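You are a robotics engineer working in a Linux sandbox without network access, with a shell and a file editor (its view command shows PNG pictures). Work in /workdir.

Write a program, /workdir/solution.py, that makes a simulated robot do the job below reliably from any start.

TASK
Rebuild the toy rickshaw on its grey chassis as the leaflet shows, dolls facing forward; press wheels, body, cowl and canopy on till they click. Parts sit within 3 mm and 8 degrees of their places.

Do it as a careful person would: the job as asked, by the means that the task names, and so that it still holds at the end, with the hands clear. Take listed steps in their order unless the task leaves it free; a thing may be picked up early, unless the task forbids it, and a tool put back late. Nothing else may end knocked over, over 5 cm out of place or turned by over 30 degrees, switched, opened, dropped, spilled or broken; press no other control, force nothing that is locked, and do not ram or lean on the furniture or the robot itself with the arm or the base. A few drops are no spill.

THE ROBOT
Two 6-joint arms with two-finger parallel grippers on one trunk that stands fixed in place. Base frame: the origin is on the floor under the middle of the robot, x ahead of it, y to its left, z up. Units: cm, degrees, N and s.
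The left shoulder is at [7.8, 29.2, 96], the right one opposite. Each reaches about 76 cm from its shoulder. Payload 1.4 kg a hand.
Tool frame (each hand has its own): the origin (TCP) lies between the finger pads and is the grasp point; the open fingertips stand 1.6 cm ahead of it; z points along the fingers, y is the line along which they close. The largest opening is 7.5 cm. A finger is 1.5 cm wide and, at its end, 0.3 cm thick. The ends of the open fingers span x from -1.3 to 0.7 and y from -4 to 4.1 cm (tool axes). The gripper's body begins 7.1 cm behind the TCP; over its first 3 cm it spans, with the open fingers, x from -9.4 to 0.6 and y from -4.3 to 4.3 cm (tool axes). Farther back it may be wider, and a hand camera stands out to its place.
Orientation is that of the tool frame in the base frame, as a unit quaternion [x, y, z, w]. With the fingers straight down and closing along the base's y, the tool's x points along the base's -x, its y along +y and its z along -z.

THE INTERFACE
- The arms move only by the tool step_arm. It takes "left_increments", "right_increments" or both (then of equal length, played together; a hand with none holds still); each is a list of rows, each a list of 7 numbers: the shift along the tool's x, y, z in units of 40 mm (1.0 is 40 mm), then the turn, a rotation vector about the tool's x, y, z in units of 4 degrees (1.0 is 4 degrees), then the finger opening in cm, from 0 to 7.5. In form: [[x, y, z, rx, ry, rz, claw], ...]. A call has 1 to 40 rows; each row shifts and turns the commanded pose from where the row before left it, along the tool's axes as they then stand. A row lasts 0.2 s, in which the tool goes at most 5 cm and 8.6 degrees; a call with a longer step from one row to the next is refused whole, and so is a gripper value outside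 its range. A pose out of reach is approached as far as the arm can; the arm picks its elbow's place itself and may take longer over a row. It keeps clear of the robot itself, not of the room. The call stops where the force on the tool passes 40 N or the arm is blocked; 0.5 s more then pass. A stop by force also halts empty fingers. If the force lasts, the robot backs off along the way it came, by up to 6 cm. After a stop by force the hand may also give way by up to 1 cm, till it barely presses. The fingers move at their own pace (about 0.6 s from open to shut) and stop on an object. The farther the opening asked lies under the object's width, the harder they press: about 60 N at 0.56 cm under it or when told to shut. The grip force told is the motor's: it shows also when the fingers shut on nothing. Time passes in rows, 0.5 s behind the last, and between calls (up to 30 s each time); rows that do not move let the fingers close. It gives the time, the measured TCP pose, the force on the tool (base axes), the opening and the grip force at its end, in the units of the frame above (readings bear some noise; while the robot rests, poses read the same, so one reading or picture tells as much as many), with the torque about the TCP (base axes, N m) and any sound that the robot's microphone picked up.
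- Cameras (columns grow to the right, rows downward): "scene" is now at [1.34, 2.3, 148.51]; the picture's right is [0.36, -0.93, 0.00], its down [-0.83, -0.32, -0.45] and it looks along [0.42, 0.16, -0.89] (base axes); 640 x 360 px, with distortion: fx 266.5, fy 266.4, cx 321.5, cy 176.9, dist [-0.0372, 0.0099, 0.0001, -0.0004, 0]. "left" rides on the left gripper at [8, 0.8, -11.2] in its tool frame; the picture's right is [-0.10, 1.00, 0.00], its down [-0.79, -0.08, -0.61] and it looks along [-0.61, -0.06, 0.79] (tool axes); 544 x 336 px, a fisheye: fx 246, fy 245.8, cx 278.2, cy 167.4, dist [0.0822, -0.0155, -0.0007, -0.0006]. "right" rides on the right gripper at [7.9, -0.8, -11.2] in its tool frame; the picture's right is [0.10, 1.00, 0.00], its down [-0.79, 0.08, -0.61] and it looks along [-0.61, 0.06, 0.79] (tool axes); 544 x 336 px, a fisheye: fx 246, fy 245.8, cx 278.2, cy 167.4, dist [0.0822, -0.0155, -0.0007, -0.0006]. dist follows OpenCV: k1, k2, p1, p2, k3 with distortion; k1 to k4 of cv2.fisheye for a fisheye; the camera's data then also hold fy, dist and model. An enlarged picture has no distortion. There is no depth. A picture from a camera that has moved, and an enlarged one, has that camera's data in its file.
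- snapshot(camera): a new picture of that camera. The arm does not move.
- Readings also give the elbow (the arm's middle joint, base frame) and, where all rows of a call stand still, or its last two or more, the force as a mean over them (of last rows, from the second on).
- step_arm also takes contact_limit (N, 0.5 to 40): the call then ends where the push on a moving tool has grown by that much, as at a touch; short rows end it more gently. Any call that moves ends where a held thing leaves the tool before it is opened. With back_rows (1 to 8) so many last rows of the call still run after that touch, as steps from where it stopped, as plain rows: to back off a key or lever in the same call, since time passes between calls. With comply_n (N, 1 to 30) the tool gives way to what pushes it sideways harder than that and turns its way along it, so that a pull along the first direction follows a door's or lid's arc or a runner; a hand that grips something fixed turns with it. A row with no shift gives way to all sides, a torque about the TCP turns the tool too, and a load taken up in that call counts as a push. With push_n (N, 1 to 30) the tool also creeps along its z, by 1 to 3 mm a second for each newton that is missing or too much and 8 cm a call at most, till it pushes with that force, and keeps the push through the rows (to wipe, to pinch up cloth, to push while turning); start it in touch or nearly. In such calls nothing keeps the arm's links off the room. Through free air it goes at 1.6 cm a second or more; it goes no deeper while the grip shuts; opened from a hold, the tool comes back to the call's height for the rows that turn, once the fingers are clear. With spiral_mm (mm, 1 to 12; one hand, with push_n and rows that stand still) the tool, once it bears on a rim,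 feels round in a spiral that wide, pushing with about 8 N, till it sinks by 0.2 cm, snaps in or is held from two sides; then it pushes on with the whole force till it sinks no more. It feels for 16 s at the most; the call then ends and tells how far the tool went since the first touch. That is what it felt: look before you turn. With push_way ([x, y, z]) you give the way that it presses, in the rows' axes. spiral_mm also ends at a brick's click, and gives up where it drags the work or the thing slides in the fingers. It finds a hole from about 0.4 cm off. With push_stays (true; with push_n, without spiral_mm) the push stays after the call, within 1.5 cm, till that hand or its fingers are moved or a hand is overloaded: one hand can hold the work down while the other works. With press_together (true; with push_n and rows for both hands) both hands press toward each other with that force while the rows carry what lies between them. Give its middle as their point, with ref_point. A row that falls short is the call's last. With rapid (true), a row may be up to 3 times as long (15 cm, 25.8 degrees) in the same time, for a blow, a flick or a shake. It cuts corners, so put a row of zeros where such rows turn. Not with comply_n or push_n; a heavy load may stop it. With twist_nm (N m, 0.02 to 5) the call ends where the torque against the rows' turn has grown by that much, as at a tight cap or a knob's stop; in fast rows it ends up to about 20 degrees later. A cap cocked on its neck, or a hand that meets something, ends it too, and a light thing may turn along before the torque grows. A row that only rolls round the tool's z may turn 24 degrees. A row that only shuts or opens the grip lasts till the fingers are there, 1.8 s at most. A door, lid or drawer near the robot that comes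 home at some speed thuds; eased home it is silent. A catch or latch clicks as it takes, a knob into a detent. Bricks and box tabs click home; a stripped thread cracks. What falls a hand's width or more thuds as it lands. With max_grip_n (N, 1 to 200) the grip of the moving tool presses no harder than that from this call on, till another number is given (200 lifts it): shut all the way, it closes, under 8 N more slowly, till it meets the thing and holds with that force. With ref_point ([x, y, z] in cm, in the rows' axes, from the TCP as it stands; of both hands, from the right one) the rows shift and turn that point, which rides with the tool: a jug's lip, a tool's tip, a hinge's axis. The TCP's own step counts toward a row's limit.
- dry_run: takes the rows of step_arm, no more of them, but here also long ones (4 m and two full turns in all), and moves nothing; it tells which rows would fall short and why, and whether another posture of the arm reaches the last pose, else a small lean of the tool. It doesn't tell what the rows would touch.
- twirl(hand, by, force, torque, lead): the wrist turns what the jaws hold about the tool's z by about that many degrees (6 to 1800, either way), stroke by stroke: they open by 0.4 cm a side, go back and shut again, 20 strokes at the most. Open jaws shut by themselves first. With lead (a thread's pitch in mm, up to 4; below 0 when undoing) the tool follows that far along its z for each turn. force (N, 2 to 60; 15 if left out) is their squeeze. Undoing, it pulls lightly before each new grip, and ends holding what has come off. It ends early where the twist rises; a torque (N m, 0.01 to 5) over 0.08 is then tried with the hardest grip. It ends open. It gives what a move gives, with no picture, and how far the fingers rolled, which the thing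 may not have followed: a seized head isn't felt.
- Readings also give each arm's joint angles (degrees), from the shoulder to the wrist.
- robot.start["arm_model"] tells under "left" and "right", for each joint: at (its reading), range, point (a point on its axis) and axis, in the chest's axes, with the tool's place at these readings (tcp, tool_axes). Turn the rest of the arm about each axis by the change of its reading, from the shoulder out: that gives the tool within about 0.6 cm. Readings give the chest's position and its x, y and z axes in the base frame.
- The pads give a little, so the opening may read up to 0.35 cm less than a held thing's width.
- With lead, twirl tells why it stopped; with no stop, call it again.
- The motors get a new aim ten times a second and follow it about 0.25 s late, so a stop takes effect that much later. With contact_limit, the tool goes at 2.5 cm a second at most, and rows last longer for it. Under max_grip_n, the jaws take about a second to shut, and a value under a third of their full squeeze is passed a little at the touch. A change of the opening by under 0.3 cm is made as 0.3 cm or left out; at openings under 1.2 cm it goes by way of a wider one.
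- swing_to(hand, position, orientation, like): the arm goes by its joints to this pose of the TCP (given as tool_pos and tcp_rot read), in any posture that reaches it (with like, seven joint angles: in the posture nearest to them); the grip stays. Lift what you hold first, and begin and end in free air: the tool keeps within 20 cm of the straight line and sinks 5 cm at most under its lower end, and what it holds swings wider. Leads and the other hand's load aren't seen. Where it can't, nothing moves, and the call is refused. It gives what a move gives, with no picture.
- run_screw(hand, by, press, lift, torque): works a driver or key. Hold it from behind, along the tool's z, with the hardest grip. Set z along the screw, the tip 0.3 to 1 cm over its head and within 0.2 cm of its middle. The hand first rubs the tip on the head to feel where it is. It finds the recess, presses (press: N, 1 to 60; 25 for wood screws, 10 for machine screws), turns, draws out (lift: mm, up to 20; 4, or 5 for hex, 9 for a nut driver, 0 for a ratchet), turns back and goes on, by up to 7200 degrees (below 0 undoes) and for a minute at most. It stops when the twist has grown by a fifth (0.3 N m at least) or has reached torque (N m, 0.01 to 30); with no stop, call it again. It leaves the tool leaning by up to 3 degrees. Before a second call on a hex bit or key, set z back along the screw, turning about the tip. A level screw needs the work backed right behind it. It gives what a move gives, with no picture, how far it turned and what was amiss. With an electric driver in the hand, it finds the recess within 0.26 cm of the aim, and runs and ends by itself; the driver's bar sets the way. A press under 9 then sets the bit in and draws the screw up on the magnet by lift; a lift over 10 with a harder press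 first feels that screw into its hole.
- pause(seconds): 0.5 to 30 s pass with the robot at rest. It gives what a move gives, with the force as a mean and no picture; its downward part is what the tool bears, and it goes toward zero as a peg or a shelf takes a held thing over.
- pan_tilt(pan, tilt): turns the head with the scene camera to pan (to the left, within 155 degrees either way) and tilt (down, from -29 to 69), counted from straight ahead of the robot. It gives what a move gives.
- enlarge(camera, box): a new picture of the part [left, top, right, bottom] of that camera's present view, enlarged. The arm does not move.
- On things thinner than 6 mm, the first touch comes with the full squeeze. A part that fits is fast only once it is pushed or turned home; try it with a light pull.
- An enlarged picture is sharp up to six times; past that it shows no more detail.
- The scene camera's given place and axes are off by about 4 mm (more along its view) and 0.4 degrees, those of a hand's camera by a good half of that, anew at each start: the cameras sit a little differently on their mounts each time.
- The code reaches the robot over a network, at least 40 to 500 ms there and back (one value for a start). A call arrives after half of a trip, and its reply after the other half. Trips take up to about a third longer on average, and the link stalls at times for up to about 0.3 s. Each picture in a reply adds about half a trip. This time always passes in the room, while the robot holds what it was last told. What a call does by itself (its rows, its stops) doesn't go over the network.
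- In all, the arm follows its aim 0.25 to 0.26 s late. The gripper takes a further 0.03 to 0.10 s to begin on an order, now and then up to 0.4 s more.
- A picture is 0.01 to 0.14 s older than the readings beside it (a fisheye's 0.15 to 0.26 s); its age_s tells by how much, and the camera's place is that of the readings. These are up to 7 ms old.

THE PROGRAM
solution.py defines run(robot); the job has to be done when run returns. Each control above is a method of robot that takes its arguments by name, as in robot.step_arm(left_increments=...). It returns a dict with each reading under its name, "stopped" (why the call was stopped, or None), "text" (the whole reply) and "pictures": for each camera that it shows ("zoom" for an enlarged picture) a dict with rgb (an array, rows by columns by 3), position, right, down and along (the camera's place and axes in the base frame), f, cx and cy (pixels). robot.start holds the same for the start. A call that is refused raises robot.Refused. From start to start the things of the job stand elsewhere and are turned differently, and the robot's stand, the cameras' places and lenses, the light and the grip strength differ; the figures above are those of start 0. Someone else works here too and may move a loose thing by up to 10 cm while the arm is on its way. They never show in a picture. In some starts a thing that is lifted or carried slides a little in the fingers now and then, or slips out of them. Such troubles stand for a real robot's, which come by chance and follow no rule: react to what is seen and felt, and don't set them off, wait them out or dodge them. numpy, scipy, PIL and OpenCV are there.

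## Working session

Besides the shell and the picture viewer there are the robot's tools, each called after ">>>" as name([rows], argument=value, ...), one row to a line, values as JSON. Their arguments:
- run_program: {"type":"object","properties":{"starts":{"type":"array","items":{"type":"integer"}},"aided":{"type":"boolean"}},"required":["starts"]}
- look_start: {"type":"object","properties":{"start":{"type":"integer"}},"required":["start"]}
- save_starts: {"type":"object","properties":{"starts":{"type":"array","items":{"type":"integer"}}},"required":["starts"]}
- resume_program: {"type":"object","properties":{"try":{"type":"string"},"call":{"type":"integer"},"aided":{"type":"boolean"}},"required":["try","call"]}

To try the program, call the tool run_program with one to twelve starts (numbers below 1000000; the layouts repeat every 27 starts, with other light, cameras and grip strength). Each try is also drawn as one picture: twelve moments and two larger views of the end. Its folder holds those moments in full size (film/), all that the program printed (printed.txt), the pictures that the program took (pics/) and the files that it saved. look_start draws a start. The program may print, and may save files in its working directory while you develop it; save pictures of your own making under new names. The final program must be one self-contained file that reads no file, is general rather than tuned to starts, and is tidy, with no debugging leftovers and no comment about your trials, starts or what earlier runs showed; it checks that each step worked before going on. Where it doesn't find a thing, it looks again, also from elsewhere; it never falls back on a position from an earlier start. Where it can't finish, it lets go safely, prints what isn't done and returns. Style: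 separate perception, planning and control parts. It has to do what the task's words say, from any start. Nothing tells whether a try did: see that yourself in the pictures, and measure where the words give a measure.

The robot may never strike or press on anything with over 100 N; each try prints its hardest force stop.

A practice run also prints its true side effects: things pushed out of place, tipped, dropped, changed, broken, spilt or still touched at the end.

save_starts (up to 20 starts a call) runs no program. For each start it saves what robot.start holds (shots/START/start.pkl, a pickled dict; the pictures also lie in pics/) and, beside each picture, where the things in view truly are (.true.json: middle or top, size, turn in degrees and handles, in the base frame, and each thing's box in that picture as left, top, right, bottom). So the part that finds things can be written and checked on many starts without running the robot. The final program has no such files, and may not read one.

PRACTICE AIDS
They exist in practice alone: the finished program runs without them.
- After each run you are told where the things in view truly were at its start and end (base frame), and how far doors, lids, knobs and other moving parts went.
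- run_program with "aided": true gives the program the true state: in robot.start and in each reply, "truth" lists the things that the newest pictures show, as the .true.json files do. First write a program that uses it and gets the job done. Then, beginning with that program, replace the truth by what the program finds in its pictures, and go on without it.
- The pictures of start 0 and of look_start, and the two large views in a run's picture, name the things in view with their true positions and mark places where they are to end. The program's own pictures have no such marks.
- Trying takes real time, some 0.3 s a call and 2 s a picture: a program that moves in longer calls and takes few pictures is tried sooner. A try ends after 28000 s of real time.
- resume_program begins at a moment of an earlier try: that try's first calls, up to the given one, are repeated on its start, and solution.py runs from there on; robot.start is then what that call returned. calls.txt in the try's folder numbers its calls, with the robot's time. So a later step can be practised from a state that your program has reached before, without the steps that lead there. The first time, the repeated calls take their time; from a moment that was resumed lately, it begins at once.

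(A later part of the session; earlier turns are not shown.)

```bash
cd /workdir; d=$(ls -d runs/* | tail -1); cat $d/printed.txt | cut -c1-700; ls $d/pics | wc -l
```

```text
/workdir/runs/005_start0 ['.link', 'solution.py', 'printed.txt', 'pics'] True 2 ['Refused', 'start']
[28.35, 17.66, 101.42] [0.001, 1.0, -0.002, 0.0] [24.7, 5.2, 0.0, 91.3, 83.4, 89.9, 24.6]
zero 0.8 [28.35, 17.66, 101.42] [0.001, 1.0, -0.002, 0.0] [24.7, 5.2, 0.0, 91.3, 83.4, 89.9, 24.6] [0.9, -0.3, 0.4] 7.49 [] None 0.69
clock: 0.8
left_tool_pos: [28.35, 17.66, 101.42]
left_tcp_rot: [0.001, 1.0, -0.002, 0.0]
left_contact_force: [0.9, -0.3, 0.4]
left_mean force: [-0.14, 0.05, -0.15]
left_moment: [0.0, -0.03, -0.01]
left_width: 7.49
left_gripper_force: 0.1
left_joint angles: [24.7, 5.2, 0.0, 91.3, 83.4, 89.9, 24.6]
left_elbow: [10.0, 28.18, 122.3]
right_tool_pos: [28.93, -41.63, 95.6]
right_tcp_rot: [0.001, 1.0, -0.004, -0.002]
right_contact_force: [1.1, 0.2, -0.2]
right_mean force: [-0.02, -0.03, 0.16]
right_moment: [0.02, -0.03, -0.01]
right_width: 7.49
right_gripper_force: 0.1
right_joint angles: [-22.8, 5.7, 0.0, 104.1, 70.2, 90.5, -22.7]
right_elbow: [10.29, -31.82, 122.3]
left joints allow a turn about the tool's z of: [150.0, -90.0]
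chest position: [-0.01, -0.01, 96.01]
chest axes: [[1.0, 0.0, 0.0], [0.0, 1.0, 0.0], [0.0, 0.0, 1.0]]
head pan, tilt: [21.2, 62.9]
dict_keys(['stopped', 'text', 'clock', 'left_tool_pos', 'left_tcp_rot', 'left_contact_force', 'left_mean force', 'left_moment', 'left_width', 'left_gripper_force', 'left_joint angles', 'left_elbow', 'right_tool_pos', 'right_tcp_rot', 'right_contact_force', 'right_mean force', 'right_moment', 'right_width', 'right_gripper_force', 'right_joint angles', 'right_elbow', "left joints allow a turn about the tool's z of", 'chest position', 'chest axes', 'head pan, tilt', 'truth', 'pictures'])
zero 2.1 [28.35, 17.66, 101.42] [0.001, 1.0, -0.002, 0.0] [24.7, 5.2, 0.0, 91.3, 83.4, 89.9, 24.6] [-0.5, -0.9, -0.5] 7.49 [] None 1.02
x+8 3.6 [36.34, 17.52, 101.51] [0.0, 1.0, -0.001, 0.002] [19.8, 22.6, 0.0, 69.3, 87.9, 89.9, 19.8] [-2.5, 0.5, -1.5] 7.49 [] None 1.23
zero 4.9 [36.37, 17.51, 101.51] [0.0, 1.0, -0.002, 0.003] [19.8, 22.6, 0.0, 69.3, 87.8, 89.9, 19.8] [0.3, 1.0, -0.6] 7.49 [] None 0.97
z-8 6.4 [36.41, 17.52, 93.41] [0.0, 1.0, -0.001, 0.001] [19.7, 22.0, 0.0, 88.7, 69.2, 89.9, 19.7] [0.8, -0.8, 1.3] 7.49 [] None 1.22
zero 7.7 [36.39, 17.53, 93.4] [0.0, 1.0, -0.001, 0.001] [19.7, 22.0, 0.0, 88.7, 69.2, 89.9, 19.7] [-0.1, 0.7, -0.1] 7.49 [] None 1.31
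y+1mm 8.5 [36.44, 17.65, 93.41] [0.0, 1.0, -0.001, 0.001] [19.5, 22.0, 0.0, 88.7, 69.2, 89.9, 19.5] [-0.3, -0.3, 0.6] 7.49 [] None 0.71
y+1mm 9.4 [36.45, 17.81, 93.38] [0.0, 1.0, -0.001, 0.0] [19.3, 21.9, 0.0, 88.8, 69.2, 89.9, 19.3] [1.4, 0.0, 0.1] 7.49 [] None 0.72
y+1mm 10.3 [36.43, 17.87, 93.39] [-0.001, 1.0, -0.001, 0.0] [19.2, 21.8, 0.0, 88.9, 69.2, 89.9, 19.2] [1.2, -0.2, 0.0] 7.49 [] None 0.68
y+1mm 11.2 [36.47, 18.01, 93.4] [-0.001, 1.0, -0.001, 0.0] [19.0, 21.8, 0.0, 88.9, 69.2, 90.0, 19.0] [-0.4, 0.1, -0.4] 7.49 [] None 0.69
y+1mm 12.0 [36.45, 18.07, 93.42] [0.0, 1.0, -0.001, 0.0] [18.9, 21.7, 0.0, 89.0, 69.2, 90.0, 18.9] [0.5, -0.6, -0.1] 7.49 [] None 0.68
y-1mm 12.9 [36.33, 18.03, 93.4] [0.0, 1.0, 0.0, -0.001] [19.0, 21.6, 0.0, 89.2, 69.2, 90.0, 18.9] [1.2, 0.1, -0.5] 7.49 [] None 0.93
y-1mm 13.8 [36.32, 18.04, 93.41] [0.0, 1.0, 0.0, -0.001] [19.0, 21.6, 0.0, 89.2, 69.2, 90.0, 18.9] [0.3, 0.2, -0.2] 7.49 [] None 0.88
y-1mm 14.6 [36.36, 17.95, 93.45] [0.002, 1.0, -0.001, 0.0] [19.1, 21.7, 0.0, 89.1, 69.2, 89.9, 19.0] [-0.3, 0.5, 0.7] 7.49 [] None 0.68
y-1mm 15.5 [36.36, 17.92, 93.44] [0.002, 1.0, -0.001, 0.0] [19.2, 21.7, 0.0, 89.1, 69.2, 89.9, 19.0] [-1.1, 1.0, -0.6] 7.49 [] None 0.67
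y-1mm 16.4 [36.31, 17.76, 93.42] [0.002, 1.0, -0.001, 0.0] [19.4, 21.7, 0.0, 89.0, 69.2, 89.9, 19.2] [-1.4, 0.8, -0.3] 7.49 [] None 0.69
y-1mm 17.3 [36.42, 17.68, 93.48] [0.002, 1.0, -0.001, 0.001] [19.5, 21.9, 0.0, 88.8, 69.2, 89.9, 19.3] [-1.6, 0.5, -0.8] 7.49 [] None 0.7
y-1mm 18.2 [36.38, 17.6, 93.44] [0.002, 1.0, -0.001, 0.001] [19.6, 21.9, 0.0, 88.8, 69.2, 89.9, 19.4] [-0.2, 0.1, -0.2] 7.49 [] None 0.89
y-1mm 19.0 [36.36, 17.48, 93.38] [0.002, 1.0, -0.001, 0.001] [19.8, 21.9, 0.0, 88.9, 69.1, 89.9, 19.6] [0.4, -0.2, -0.3] 7.49 [] None 0.68
x-1mm 19.9 [36.34, 17.48, 93.38] [0.002, 1.0, -0.001, 0.001] [19.8, 21.9, 0.0, 88.9, 69.1, 89.9, 19.6] [0.2, 1.0, 1.1] 7.49 [] None 0.66
x-1mm 20.8 [36.17, 17.39, 93.34] [0.002, 1.0, -0.001, -0.001] [20.0, 21.8, 0.0, 89.1, 69.1, 89.9, 19.8] [0.0, -0.9, 0.2] 7.49 [] None 0.7
x-1mm 21.7 [36.08, 17.41, 93.3] [0.002, 1.0, 0.0, -0.001] [20.0, 21.6, 0.0, 89.5, 69.0, 89.9, 19.8] [0.5, 0.0, 0.2] 7.49 [] None 0.71
x-1mm 22.6 [36.04, 17.35, 93.34] [0.002, 1.0, -0.001, 0.0] [20.2, 21.5, 0.0, 89.5, 69.0, 89.9, 19.9] [1.0, -0.7, 0.3] 7.49 [] None 0.7
x-1mm 23.5 [35.87, 17.4, 93.42] [0.002, 1.0, -0.001, 0.0] [20.2, 21.1, 0.0, 89.9, 69.0, 89.9, 19.9] [1.8, -0.5, 0.6] 7.49 [] None 0.91
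x-1mm 24.3 [35.86, 17.4, 93.41] [0.002, 1.0, -0.001, 0.0] [20.2, 21.1, 0.0, 89.9, 69.0, 89.9, 19.9] [1.6, 0.1, 0.5] 7.49 [] None 0.67
z+1mm 25.2 [35.82, 17.41, 93.47] [0.002, 1.0, -0.001, 0.0] [20.2, 20.9, 0.0, 90.0, 69.0, 89.9, 19.9] [1.4, 0.7, 0.6] 7.49 [] None 0.69
z+1mm 26.1 [35.89, 17.36, 93.59] [0.002, 1.0, -0.001, 0.001] [20.2, 20.9, 0.0, 89.7, 69.2, 89.9, 19.9] [0.6, 1.0, -0.5] 7.49 [] None 0.67
z+1mm 26.9 [35.86, 17.37, 93.61] [0.002, 1.0, -0.001, 0.001] [20.2, 20.9, 0.0, 89.7, 69.3, 89.9, 19.9] [0.3, -0.3, -0.1] 7.49 [] None 0.68
z+1mm 27.8 [35.79, 17.41, 93.72] [0.002, 1.0, -0.001, 0.0] [20.2, 20.8, 0.0, 89.7, 69.5, 89.9, 19.9] [0.2, 0.4, 0.6] 7.49 [] None 0.66
z+1mm 28.7 [35.77, 17.39, 93.87] [0.002, 1.0, -0.001, 0.0] [20.3, 20.8, 0.0, 89.3, 69.9, 89.9, 20.0] [-0.1, 1.0, -0.4] 7.49 [] None 0.84
z+1mm 29.6 [35.75, 17.35, 94.03] [0.002, 1.0, -0.001, 0.0] [20.3, 20.7, 0.0, 89.0, 70.3, 89.9, 20.1] [0.7, 0.1, -0.5] 7.49 [] None 0.7
z+1mm 30.5 [35.73, 17.32, 94.12] [0.002, 1.0, -0.001, 0.0] [20.4, 20.6, 0.0, 89.0, 70.3, 89.9, 20.2] [0.1, -0.5, -0.6] 7.49 [] None 0.7
z+1mm 31.3 [35.77, 17.33, 94.13] [0.002, 1.0, -0.001, 0.001] [20.3, 20.6, 0.0, 88.9, 70.3, 89.9, 20.2] [-0.8, 0.2, -0.4] 7.49 [] None 0.69
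rx+.5 32.2 [35.76, 17.34, 94.2] [0.001, 1.0, -0.004, 0.002] [20.2, 20.4, 0.0, 89.1, 70.2, 89.6, 20.0] [1.6, -1.2, -0.1] 7.49 [] None 0.64
rx+.5 33.1 [35.77, 17.37, 94.25] [0.0, 1.0, -0.009, 0.0] [19.9, 20.4, 0.0, 89.0, 70.3, 89.1, 19.8] [0.2, 0.2, 0.2] 7.49 [] None 0.63
rx+.5 33.9 [35.79, 17.3, 94.21] [0.0, 1.0, -0.011, 0.001] [19.9, 20.3, 0.0, 89.2, 70.0, 88.9, 19.8] [0.5, -0.3, 0.7] 7.49 [] None 0.86
rx+.5 34.8 [35.77, 17.38, 94.27] [-0.001, 1.0, -0.018, -0.002] [19.3, 20.2, 0.0, 89.3, 69.9, 87.9, 19.5] [0.9, -0.8, -0.1] 7.49 [] None 0.69
rx+.5 35.7 [35.74, 17.36, 94.23] [-0.002, 1.0, -0.021, -0.001] [19.3, 20.0, 0.0, 89.7, 69.6, 87.7, 19.4] [1.5, -0.9, -0.3] 7.49 [] None 0.67
rx+.5 36.5 [35.79, 17.33, 94.23] [0.0, 1.0, -0.024, -0.001] [19.1, 20.0, 0.0, 89.6, 69.6, 87.3, 19.2] [-1.3, -0.6, 0.1] 7.49 [] None 0.67
clock: 39.2
left_tool_pos: [35.81, 17.33, 94.24]
left_tcp_rot: [0.0, 1.0, -0.024, -0.001]
left_contact_force: [-0.1, -1.1, 0.6]
left_mean force: [-0.2, -0.07, -0.12]
left_moment: [0.0, 0.01, 0.03]
left_width: 7.49
left_gripper_force: 0.1
left_joint angles: [19.1, 20.0, 0.0, 89.6, 69.5, 87.3, 19.2]
left_elbow: [16.41, 26.4, 120.78]
right_tool_pos: [28.94, -41.63, 95.6]
right_tcp_rot: [0.001, 1.0, -0.004, -0.002]
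right_contact_force: [0.9, -0.5, 0.1]
right_mean force: [0.12, 0.01, -0.1]
right_moment: [-0.01, 0.01, 0.02]
right_width: 7.49
right_gripper_force: 0.1
right_joint angles: [-22.8, 5.7, 0.0, 104.1, 70.2, 90.5, -22.7]
right_elbow: [10.29, -31.82, 122.3]
chest position: [-0.01, -0.01, 96.01]
chest axes: [[1.0, 0.0, 0.0], [0.0, 1.0, 0.0], [0.0, 0.0, 1.0]]
head pan, tilt: [21.2, 62.9]
{'stopped': None, 'text': 'left hand would fall short: row 1 (row 1: joint 4 at its end (1 is at the shoulder); short by 68.1 cm and 0.0 degrees; no clear posture reaches the last pose from here)', 'left hand would fall short': 'row 1 (row 1: joint 4 at its end (1 is at the shoulder); short by 68.1 cm and 0.0 degrees; no clear posture reaches the last pose from here)', 'truth': [{'name': 'rickshaw chassis', 'centre': [34.5, 14.9, 75.0], 'size': [15.7, 5.0, 2.0], 'yaw': -17.0, 'tilt': 0, 'foot_top_z': [74.0, 76.0]}, {'name': 'rear bench', 'centre': [48.3, 48.0, 76.4], 'size': [2.9, 4.1, 4.0], 'yaw': -82.0, 'tilt': 0, 'foot_top_z': [74.4, 78.4]}, {'name': 'passenger doll', 'centre': [49.4, 40.
{'stopped': None, 'text': 'every row is in reach', 'every row is in reach': '', 'truth': [{'name': 'rickshaw chassis', 'centre': [34.5, 14.9, 75.0], 'size': [15.7, 5.0, 2.0], 'yaw': -17.0, 'tilt': 0, 'foot_top_z': [74.0, 76.0]}, {'name': 'rear bench', 'centre': [48.3, 48.0, 76.4], 'size': [2.9, 4.1, 4.0], 'yaw': -82.0, 'tilt': 0, 'foot_top_z': [74.4, 78.4]}, {'name': 'passenger doll', 'centre': [49.4, 40.1, 76.4], 'size': [1.8, 1.8, 4.0], 'yaw': -82.0, 'tilt': 0, 'foot_top_z': [74.4, 78.4]}, {'name': 'driver seat', 'centre': [39.2, 0.0, 76.0], 'size': [2.7, 3.0, 3.2], 'yaw': -91.0, 'tilt': 0, 'foot_top_z': [74.4, 77.6]}, {'name': 'driver doll', 'centre': [34.3, -22.9, 76.4], 'size': [1.8, 1.
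6
```

```bash
cd /workdir
cat > src/geo.py <<'EOF'
import numpy as np
from scipy.spatial.transform import Rotation


def unit(v):
    v = np.asarray(v, float)
    return v / (np.linalg.norm(v, axis=-1, keepdims=True) + 1e-12)


def rot(vector):
    """Rotation matrix of a rotation vector in radians."""
    x, y, z = vector
    angle = (x * x + y * y + z * z) ** 0.5
    if angle < 1e-12:
        return np.eye(3)
    k = np.array([[0, -z, y], [z, 0, -x], [-y, x, 0]]) / angle
    return np.eye(3) + np.sin(angle) * k + (1 - np.cos(angle)) * k @ k


def rotvec(matrix):
    return Rotation.from_matrix(matrix[:3, :3]).as_rotvec()


def pose(position=(0, 0, 0), axes=None):
    t = np.eye(4)
    t[:3, 3] = position
    if axes is not None:
        t[:3, :3] = axes
    return t


def shift(x=0.0, y=0.0, z=0.0):
    return pose((x, y, z))


def turn(axis, degrees):
    if isinstance(axis, str):
        axis = np.eye(3)["xyz".index(axis)]
    return pose(axes=rot(unit(axis) * np.radians(degrees)))


def inv(t):
    return pose(-t[:3, :3].T @ t[:3, 3], t[:3, :3].T)


def apply(t, points):
    return np.asarray(points, float) @ t[:3, :3].T + t[:3, 3]


def angle_between(a, b):
    """Angle in degrees between the orientations of two poses."""
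    return np.degrees(np.arccos(np.clip((np.trace(a[:3, :3].T @ b[:3, :3]) - 1) / 2, -1, 1)))


def blend(a, b, s):
    return pose(a[:3, 3] + s * (b[:3, 3] - a[:3, 3]), a[:3, :3] @ rot(s * rotvec(a[:3, :3].T @ b[:3, :3])))


def heading(t):
    return np.degrees(np.arctan2(t[1, 0], t[0, 0]))


def wrap(degrees, period=360.0):
    return (degrees + period / 2) % period - period / 2
EOF
cat > exp/basic.py <<'EOF'
import sys, pickle, json, time
sys.path.insert(0,'/workdir/src')
import numpy as np, cv2
from geo import *
np.set_printoptions(precision=2,suppress=True,linewidth=200)
J=[0,1,3,4,5,6]
class Kin:
    def __init__(s,start,h):
        m=start['arm_model'][h]; c=np.array(start['chest position']); A=np.array(start['chest axes']).T
        s.q0=np.array(m['at'])[J]; s.lim=np.array(m['range'])[J]
        s.pt=np.array(m['point'])[J]@A.T+c; s.ax=unit(np.array(m['axis'])[J]@A.T)
        u,_,v=np.linalg.svd(np.array(m['tool_axes']).T)
        s.T0=pose(A@np.array(m['tcp'])+c,A@u@v)
    def fk(s,q,full=False):
        T=np.eye(4); P=[];A=[]
        for i in range(6):
            P.append(apply(T,s.pt[i])); A.append(T[:3,:3]@s.ax[i])
            R=rot(s.ax[i]*np.radians(q[i]-s.q0[i])); T=T@pose(s.pt[i]-R@s.pt[i],R)
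        T=T@s.T0
        return (T,np.array(P),np.array(A)) if full else T
    def jac(s,q):
        T,P,A=s.fk(q,True)
        return T,np.vstack([np.cross(A,T[:3,3]-P).T,A.T])
    def ik(s,G,q,margin=3):
        q=np.array(q,float)
        for i in range(60):
            T,Jm=s.jac(q); e=np.r_[G[:3,3]-T[:3,3],20*rotvec(G[:3,:3]@T[:3,:3].T)]
            if np.abs(e).max()<0.01: return q
            Jm[3:]*=20
            d=np.degrees(np.linalg.solve(Jm.T@Jm+0.5*np.eye(6),Jm.T@e)); d*=min(1,25/np.abs(d).max())
            q=np.clip(q+d,s.lim[:,0]+margin,s.lim[:,1]-margin)
        return None
class Bot:
    def __init__(s,robot,start=None):
        s.r=robot; s.last=robot.start; st=start or robot.start
        s.kin={h:Kin(st,h) for h in('left','right')}
        s.claw={h:7.5 if s.last[h+'_width']>7.3 else 0.0 for h in s.kin}; s.n=0
        s.cam={}
        for h in s.kin:
            p=st['pictures'][h]; s.cam[h]=inv(s.tool(h,st))@pose(p['position'],np.array([p['right'],p['down'],p['along']]).T)
        s.fish=st['pictures']['left']; s.log=open('log.txt','a')
    def say(s,*a): print(*a,file=s.log,flush=True)
    def tool(s,h,r=None):
        r=r or s.last
        return pose(r[h+'_tool_pos'],Rotation.from_quat(r[h+'_tcp_rot']).as_matrix())
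    def q(s,h): return np.array(s.last[h+'_joint angles'])[J]
    def rows(s,a,path,claw,step=4,deg=8):
        out=[]
        for b in path:
            n=int(max(1,np.ceil(np.linalg.norm(b[:3,3]-a[:3,3])/step),np.ceil(angle_between(a,b)/deg)))
            prev=a
            for i in range(1,n+1):
                c=blend(a,b,i/n); d=inv(prev)@c
                out.append([*(d[:3,3]/4),*(np.degrees(rotvec(d))/4),claw]); prev=c
            a=b
        return [[float(x) for x in r] for r in out]
    def move(s,h,*path,claw=None,step=4,deg=8,still=0,**k):
        if claw is not None: s.claw[h]=claw
        rows=s.rows(s.tool(h),path,s.claw[h],step,deg)+[[0,0,0,0,0,0,s.claw[h]]]*still
        for i in range(0,len(rows),40):
            s.last=s.r.step_arm(**{h+'_increments':rows[i:i+40]},**k)
            if s.last['stopped']: s.say('STOP',s.last['stopped']); break
        return s.last
    def grip(s,h,w,**k):
        s.claw[h]=w
        s.last=s.r.step_arm(**{h+'_increments':[[0,0,0,0,0,0,w]]},**k); return s.last
    def jmove(s,h,G):
        q=s.kin[h].ik(G,s.q(h))
        if q is None: s.say('no ik'); return False
        q0=s.q(h); n=int(np.abs(q-q0).max()/10)+1
        s.move(h,*[s.kin[h].fk(q0+(q-q0)*i/n) for i in range(1,n+1)]); return True
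    def campose(s,h): return s.tool(h)@s.cam[h]
    def pix(s,h,P):
        p=apply(inv(s.campose(h)),P); f=s.fish
        return cv2.fisheye.projectPoints(p.reshape(-1,1,3),np.zeros(3),np.zeros(3),np.array([[f['f'],0,f['cx']],[0,f['fy'],f['cy']],[0,0,1]]),f['dist'])[0].reshape(-1,2)
    def keep(s,r,cam,tag):
        p=dict(r['pictures'][cam]); p['tag']=tag; p['read']={k:v for k,v in s.last.items() if k not in('pictures','text')}; p['truth']=r.get('truth')
        pickle.dump(p,open(f'v_{tag}.pkl','wb')); cv2.imwrite(f'v_{tag}.png',p['rgb'][...,::-1]); return p
    def snap(s,h,tag): return s.keep(s.r.snapshot(camera=h),h,tag)
    def zoom(s,h,P,radius,tag):
        u=s.pix(h,P)[0]; w=max(45,246*radius/np.linalg.norm(np.array(P)-s.campose(h)[:3,3]))
        return s.zoombox(h,[u[0]-w,u[1]-w,u[0]+w,u[1]+w],tag)
    def zoombox(s,h,b,tag):
        b=[int(max(0,b[0])),int(max(0,b[1])),int(min(544,b[2])),int(min(336,b[3]))]
        return s.keep(s.r.enlarge(camera=h,box=b),'zoom',tag)
    def view(s,h,P,yaw,pitch,dist,local=(2.5,0,3)):
        """tool down, turned by yaw about z, pitched forward; P seen on the ray through tool point local."""
        R=(turn('z',yaw)@turn('y',180-pitch))[:3,:3]
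        c=s.cam[h][:3,3]; p=c+unit(np.array(local)-c)*dist
        return pose(np.array(P)-R@p,R)
def things(r):
    out={}
    for t in r['truth']:
        n=t['name']; 
        while n in out: n+='+'
        out[n]=t
    return out
EOF
cat > solution.py <<'EOF'
import sys; sys.path.insert(0,'/workdir/exp')
from basic import *
def run(robot):
    b=Bot(robot); T=things(robot.start)
    h='left'
    P=T['rickshaw chassis']['centre']
    for i,(yaw,pitch) in enumerate([(0,-20),(-70,0),(-70,25),(60,20)]):
        G=b.view(h,P,yaw,pitch,20)
        b.say(G[:3,3])
        if b.jmove(h,G):
            b.say(b.q(h), b.kin[h].fk(b.q(h))[:3,3], b.tool(h)[:3,3],b.last['left_contact_force'])
            b.snap(h,f'ch{i}f'); b.zoom(h,P,9,f'ch{i}')
    b.move(h,shift(0,0,10)@b.tool(h))
    h='right'
    G=b.view(h,[68,-10,88],0,45,33,local=(0,0,0)); b.say(G[:3,3])
    b.jmove(h,pose([32,-25,100],G[:3,:3])); b.jmove(h,G)
    b.snap(h,'leaf')
    for i,x in enumerate([150,230,310]):
        for j,y in enumerate([60,130]):
            b.zoombox(h,[x,y,x+90,y+90],f'leaf{i}{j}')
EOF
```

```text
(no output)
```

>>> run_program(starts=[0], aided=true)

```text
start 0: the program ran to its end; ended at 24 s after 22 calls; force stops 0; side effects: none; picture: runs/006_start0/film.png
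truly, at the start (base frame, cm): rickshaw chassis middle [34.5, 14.9, 75.0], turned -17.0 degrees; rear bench middle [48.3, 48.0, 76.4], turned -82.0 degrees; passenger doll middle [49.4, 40.1, 76.4], turned -82.0 degrees; driver seat middle [39.2, 0.0, 76.0], turned -91.0 degrees; driver doll middle [34.3, -22.9, 76.4], turned 77.0 degrees; handlebar middle [52.2, -5.7, 74.9], turned -90.0 degrees; toy suitcase middle [43.2, -23.0, 75.2], turned 90.0 degrees; rickshaw wheel middle [36.7, 57.9, 74.9], turned -82.0 degrees; rickshaw wheel middle [37.7, 51.0, 74.9], turned -82.0 degrees; rickshaw wheel middle [38.7, 44.0, 74.9], turned -82.0 degrees; rickshaw wheel middle [39.8, 37.1, 74.9], turned -82.0 degrees; rear body middle [46.8, 57.5, 76.0], turned -82.0 degrees; front cowl middle [49.4, -1.5, 75.7], turned -91.0 degrees; rickshaw canopy middle [49.1, -17.0, 77.6], turned -91.0 degrees; white parts tray middle [44.2, -11.2, 74.8], turned -91.0 degrees; cream parts tray middle [44.0, 48.4, 74.7], turned -82.0 degrees
truly, at the end (base frame, cm): rickshaw chassis middle [34.5, 14.9, 75.0], turned -17.0 degrees; rear bench middle [48.3, 48.0, 76.4], turned -82.0 degrees; passenger doll middle [49.4, 40.1, 76.4], turned -82.0 degrees; driver seat middle [39.2, 0.0, 76.0], turned -91.0 degrees; driver doll middle [34.3, -22.9, 76.4], turned 77.0 degrees; handlebar middle [52.2, -5.7, 74.9], turned -90.0 degrees; toy suitcase middle [43.2, -23.0, 75.2], turned 90.0 degrees; rickshaw wheel middle [37.7, 51.0, 74.9], turned -82.0 degrees; rickshaw wheel middle [38.7, 44.0, 74.9], turned -82.0 degrees; rickshaw wheel middle [39.8, 37.1, 74.9], turned -82.0 degrees; rear body middle [46.8, 57.5, 76.0], turned -82.0 degrees; front cowl middle [49.4, -1.5, 75.7], turned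 -91.0 degrees; rickshaw canopy middle [49.1, -17.0, 77.6], turned -91.0 degrees; white parts tray middle [44.2, -11.2, 74.8], turned -91.0 degrees; rickshaw leaflet middle [70.9, -8.7, 87.3], turned -98.0 degrees; cream parts tray middle [44.0, 48.4, 74.7], turned -82.0 degrees
```

```bash
cd /workdir; d=$(ls -d runs/* | tail -1); cat $d/log.txt; cat > exp/mont.py <<'EOF'
import sys,cv2,numpy as np
cols=int(sys.argv[1]); fs=sys.argv[2:]
ims=[cv2.imread(f) for f in fs]
rows=[]
for i in range(0,len(ims),cols):
    r=ims[i:i+cols]; H=max(x.shape[0] for x in r)
    rows.append(np.hstack([np.pad(x,((0,H-x.shape[0]),(0,0),(0,0))) for x in r]))
W=max(r.shape[1] for r in rows)
cv2.imwrite('/tmp/a.png',np.vstack([np.pad(r,((0,0),(0,W-r.shape[1]),(0,0))) for r in rows]))
EOF
python3 exp/mont.py 3 $d/v_ch?.png $d/v_ch0f.png $d/v_leaf.png
```

```text
[37.78 15.13 81.78]
[19.9 51.8 73.7 73.2 83.5 18.9] [37.41 15.11 81.83] [37.44 15.14 81.85] [0.1, -0.8, 0.2]
[34.98 14.27 82.5 ]
[ 32.7  29.3 104.3  46.7  89.8 -37. ] [35.29 14.26 82.47] [35.34 14.23 82.47] [1.8, -0.3, -0.6]
[33.87 17.31 82.11]
[ 20.1  10.5 132.3  20.5  71.  -47.5] [33.82 17.31 82.07] [33.86 17.31 82.05] [1.8, -0.7, -0.3]
[33.37 13.41 82.3 ]
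[ 33.8  20.5 116.6  44.5 109.8  94.1] [33.37 13.47 82.35] [33.42 13.48 82.35] [-0.4, 0.1, -0.1]
[ 49.04 -10.95  91.22]
```

View /tmp/a.png

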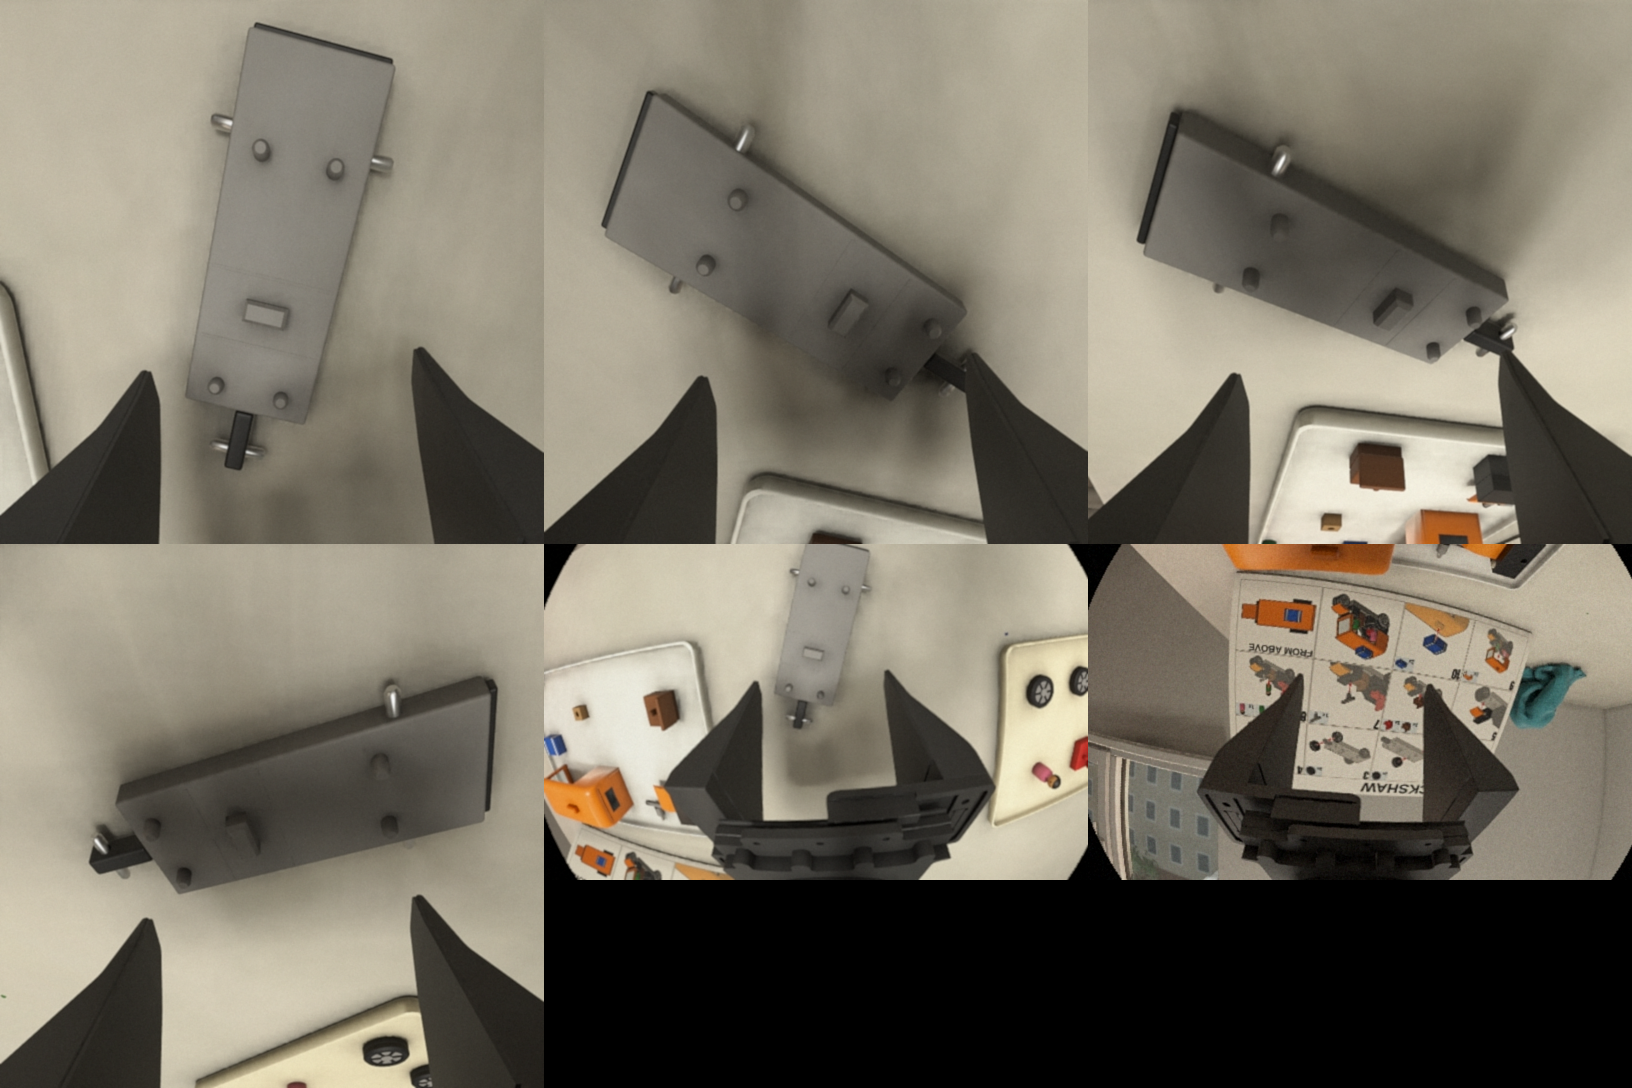

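```bash
cd /workdir; d=$(ls -d runs/* | tail -1); python3 exp/mont.py 3 $d/v_leaf?0.png $d/v_leaf?1.png; python3 -c "
import cv2; cv2.imwrite('/tmp/a.png',cv2.imread('/tmp/a.png')[::-1,::-1])"
cat > solution.py <<'EOF'
import sys; sys.path.insert(0,'/workdir/exp')
from basic import *
def run(robot):
    b=Bot(robot); T=things(robot.start)
    def shots(h,name,tag,views,rad,dist=19):
        P=T[name]['centre']
        for i,(yaw,pitch) in enumerate(views):
            G=b.view(h,P,yaw,pitch,dist,local=(1.5,0,3))
            if b.kin[h].ik(G,b.q(h)) is None: b.say(tag,i,'noik'); continue
            cur=b.tool(h)
            if cur[2,3]<86: b.move(h,shift(0,0,86-cur[2,3])@cur)
            b.jmove(h,shift(0,0,max(0,86-G[2,3]))@G); b.move(h,G,still=2)
            b.say(tag,i,b.q(h),b.tool(h)[:3,3])
            b.zoom(h,P,rad,f'{tag}{i}')
    h='left'
    b.move(h,pose([35,35,95],b.tool(h)[:3,:3]))
    shots(h,'rickshaw wheel++','wh',[(0,-28),(0,20)],3)
    shots(h,'rear body','bo',[(0,-28),(0,25),(-70,20),(70,20),(40,0),(-130,15)],6,20)
    shots(h,'rear bench','be',[(0,-28),(0,25),(-70,20),(70,25),(120,20)],4,20)
    shots(h,'passenger doll','pd',[(0,-28),(0,25),(-70,25),(80,25)],3.5,20)
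    b.move(h,shift(0,0,12)@b.tool(h)); b.jmove(h,pose([28,35,98],turn('y',180)[:3,:3]))
    h='right'
    b.jmove(h,pose([35,-15,95],turn('y',180)[:3,:3]))
    shots(h,'driver seat','se',[(0,-28),(0,25),(-70,20),(70,25),(120,20)],3.5,20)
    shots(h,'front cowl','co',[(0,-20),(0,25),(-70,20),(70,25),(110,20)],5,20)
    shots(h,'handlebar','hb',[(0,-15),(0,20),(80,20)],3.5,20)
    shots(h,'toy suitcase','su',[(0,-28),(0,25),(70,20)],3.5,20)
    shots(h,'driver doll','dd',[(0,-28),(0,25),(70,20),(-70,20)],3.5,20)
    shots(h,'rickshaw canopy','ca',[(0,-15),(0,30),(70,30),(-80,30),(30,20)],9,23)
EOF
```

```text
(no output)
```

View /tmp/a.png

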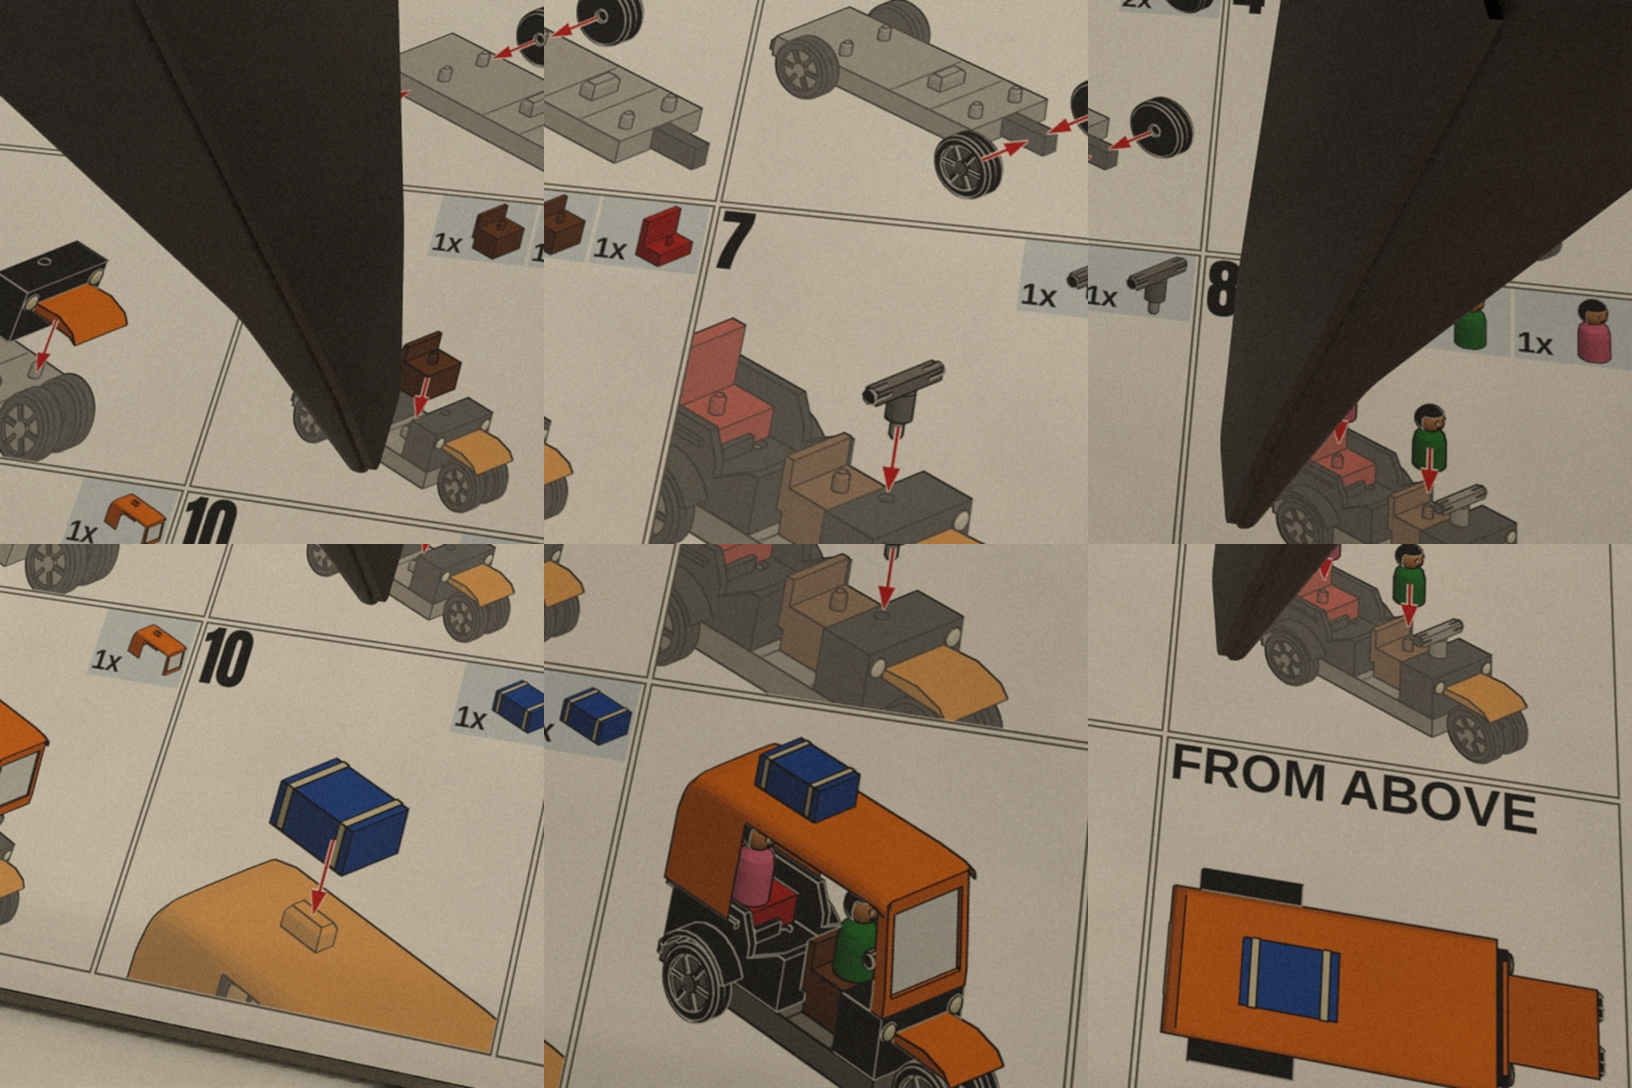

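>>> run_program(starts=[0], aided=true)

```text
start 0: the program ran to its end; ended at 202 s after 116 calls; force stops 0; side effects: none; picture: runs/007_start0/film.png
truly, at the start (base frame, cm): rickshaw chassis middle [34.5, 14.9, 75.0], turned -17.0 degrees; rear bench middle [48.3, 48.0, 76.4], turned -82.0 degrees; passenger doll middle [49.4, 40.1, 76.4], turned -82.0 degrees; driver seat middle [39.2, 0.0, 76.0], turned -91.0 degrees; driver doll middle [34.3, -22.9, 76.4], turned 77.0 degrees; handlebar middle [52.2, -5.7, 74.9], turned -90.0 degrees; toy suitcase middle [43.2, -23.0, 75.2], turned 90.0 degrees; rickshaw wheel middle [36.7, 57.9, 74.9], turned -82.0 degrees; rickshaw wheel middle [37.7, 51.0, 74.9], turned -82.0 degrees; rickshaw wheel middle [38.7, 44.0, 74.9], turned -82.0 degrees; rickshaw wheel middle [39.8, 37.1, 74.9], turned -82.0 degrees; rear body middle [46.8, 57.5, 76.0], turned -82.0 degrees; front cowl middle [49.4, -1.5, 75.7], turned -91.0 degrees; rickshaw canopy middle [49.1, -17.0, 77.6], turned -91.0 degrees; white parts tray middle [44.2, -11.2, 74.8], turned -91.0 degrees; cream parts tray middle [44.0, 48.4, 74.7], turned -82.0 degrees
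truly, at the end (base frame, cm): rickshaw chassis middle [34.5, 14.9, 75.0], turned -17.0 degrees; rear bench middle [48.3, 48.0, 76.4], turned -82.0 degrees; passenger doll middle [49.4, 40.1, 76.4], turned -82.0 degrees; driver seat middle [39.2, 0.0, 76.0], turned -91.0 degrees; driver doll middle [34.3, -22.9, 76.4], turned 77.0 degrees; handlebar middle [52.2, -5.7, 74.9], turned -90.0 degrees; toy suitcase middle [43.2, -23.0, 75.2], turned 90.0 degrees; rickshaw wheel middle [36.7, 57.9, 74.9], turned -82.0 degrees; rickshaw wheel middle [37.7, 51.0, 74.9], turned -82.0 degrees; rickshaw wheel middle [38.7, 44.0, 74.9], turned -82.0 degrees; rickshaw wheel middle [39.8, 37.1, 74.9], turned -82.0 degrees; rear body middle [46.8, 57.5, 76.0], turned -82.0 degrees; front cowl middle [49.4, -1.5, 75.7], turned -91.0 degrees; rickshaw canopy middle [49.1, -17.0, 77.6], turned -91.0 degrees; white parts tray middle [44.2, -11.2, 74.8], turned -91.0 degrees; rickshaw leaflet middle [70.9, -8.7, 87.3], turned -98.0 degrees
```

```bash
cd /workdir; d=runs/007_start0; grep -c . $d/log.txt; grep -i "noik\|stop" $d/log.txt; ls $d/*.png | xargs -n1 basename | tr '\n' ' '; python3 exp/mont.py 3 $d/v_bo?.png; cp /tmp/a.png /tmp/b.png; python3 exp/mont.py 3 $d/v_ca?.png $d/v_wh1.png
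```

```text
44
wh 0 noik
bo 0 noik
bo 4 noik
bo 5 noik
be 0 noik
pd 0 noik
se 0 noik
se 2 noik
co 0 noik
co 2 noik
hb 0 noik
su 0 noik
ca 0 noik
film.png v_be1.png v_be2.png v_be3.png v_be4.png v_bo1.png v_bo2.png v_bo3.png v_ca1.png v_ca2.png v_ca3.png v_ca4.png v_co1.png v_co3.png v_co4.png v_dd0.png v_dd1.png v_dd2.png v_dd3.png v_hb1.png v_hb2.png v_pd1.png v_pd2.png v_pd3.png v_se1.png v_se3.png v_se4.png v_su1.png v_su2.png v_wh1.png 
```

View /tmp/b.png

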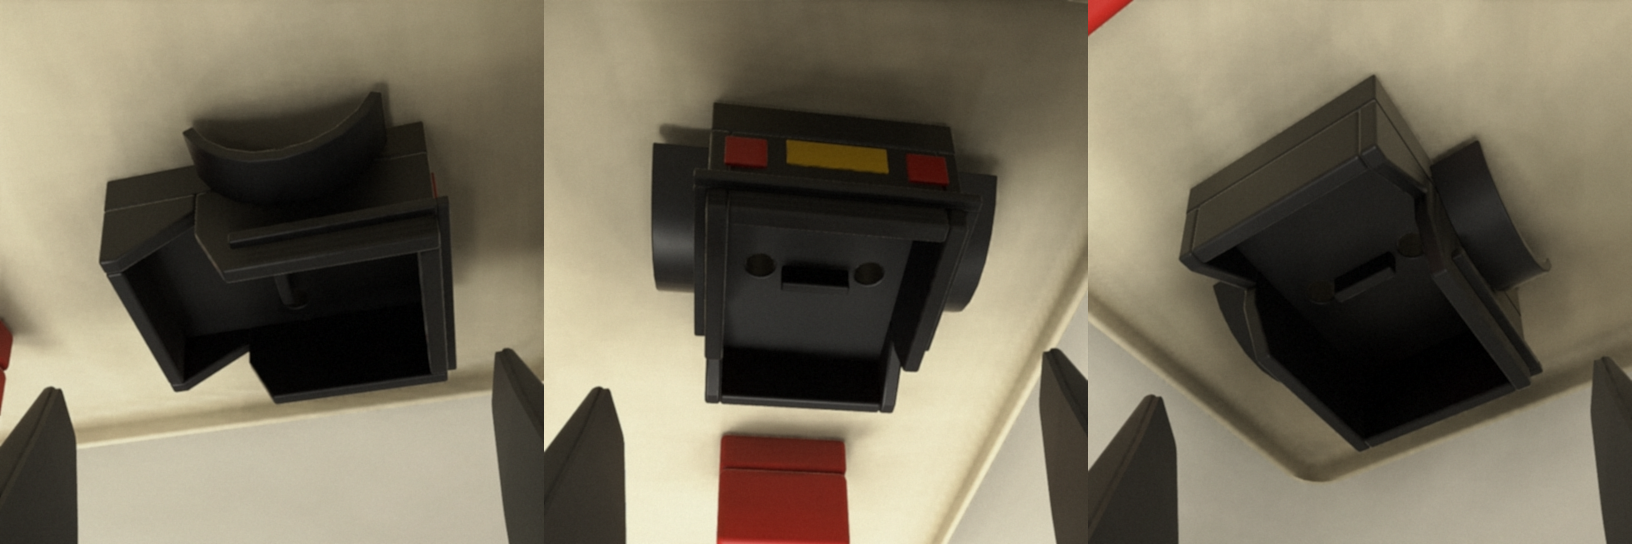

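View /tmp/a.png

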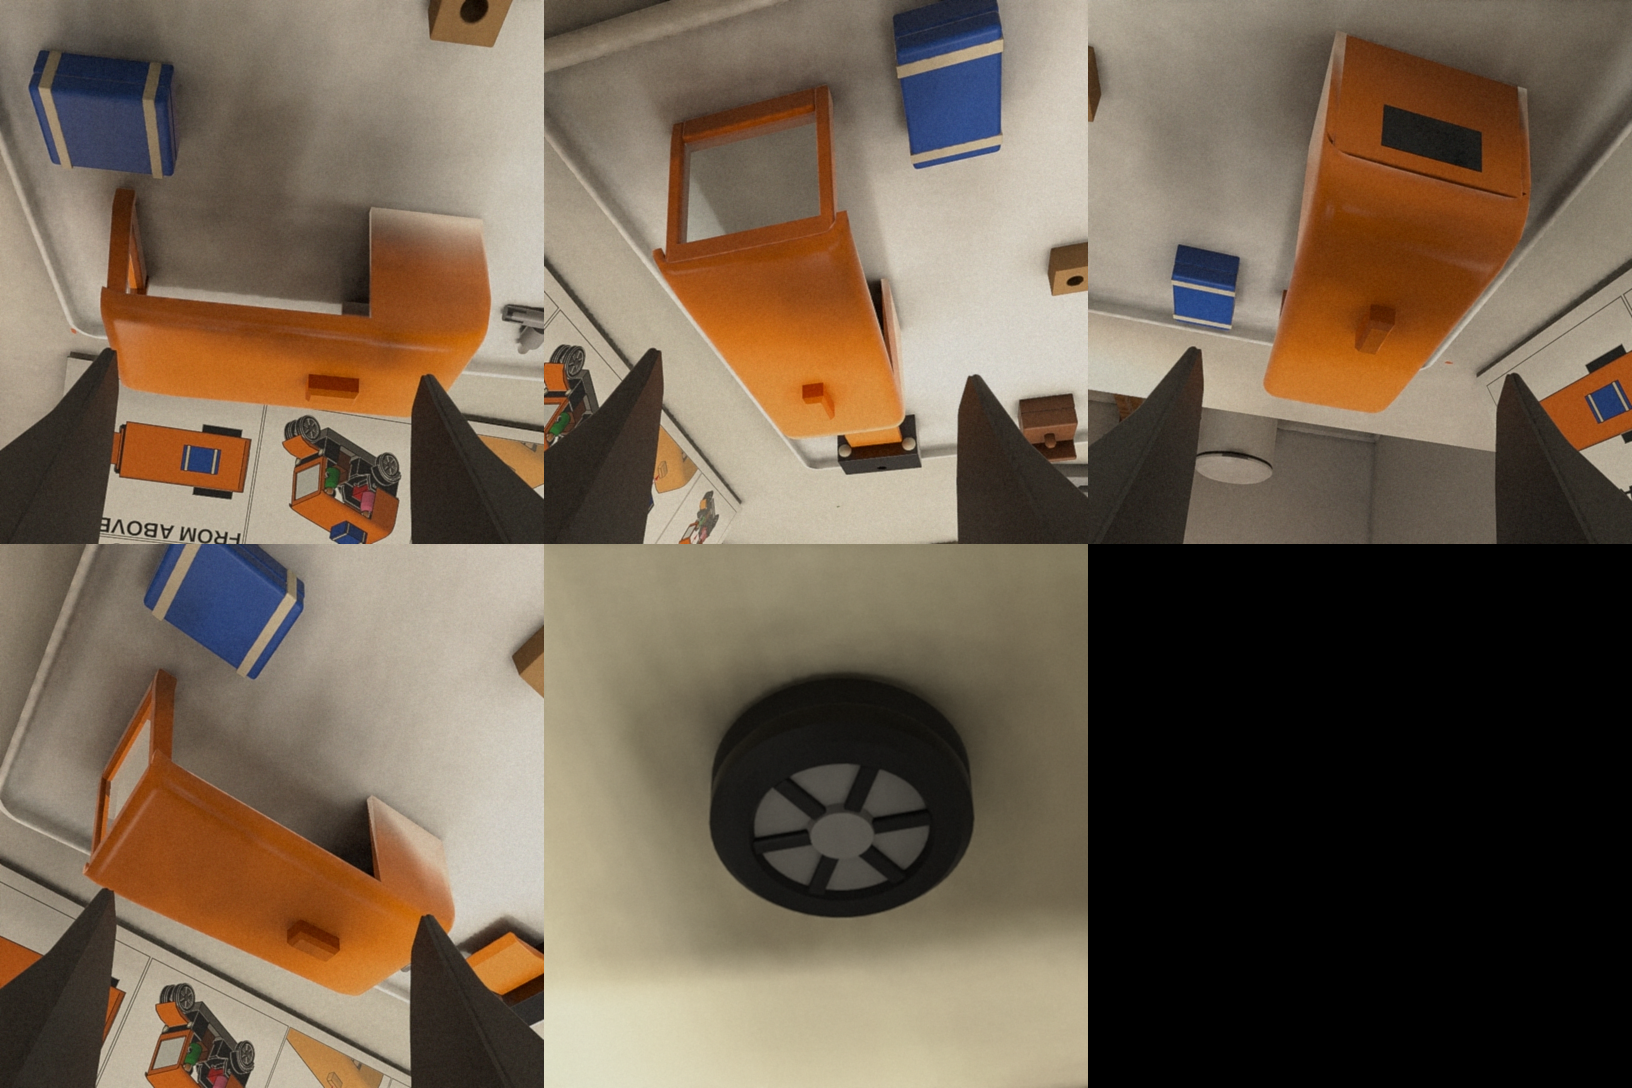

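```bash
cd /workdir; d=runs/007_start0; python3 - <<'EOF'
import cv2,numpy as np
d='/workdir/runs/007_start0/'
def crop(n,s=400):
    im=cv2.imread(d+f'v_{n}.png')[::-1,::-1]; h,w=im.shape[:2]
    return im[(h-s)//2:(h+s)//2,(w-s)//2:(w+s)//2]
names=['be1','be2','be3','se1','se3','co1','co3','co4','hb1','hb2','su1','su2','dd0','dd2','dd3','pd3']
ims=[crop(n) for n in names]
cv2.imwrite('/tmp/a.png',np.vstack([np.hstack(ims[i*4:i*4+4]) for i in range(4)]))
EOF
```

```text
(no output)
```

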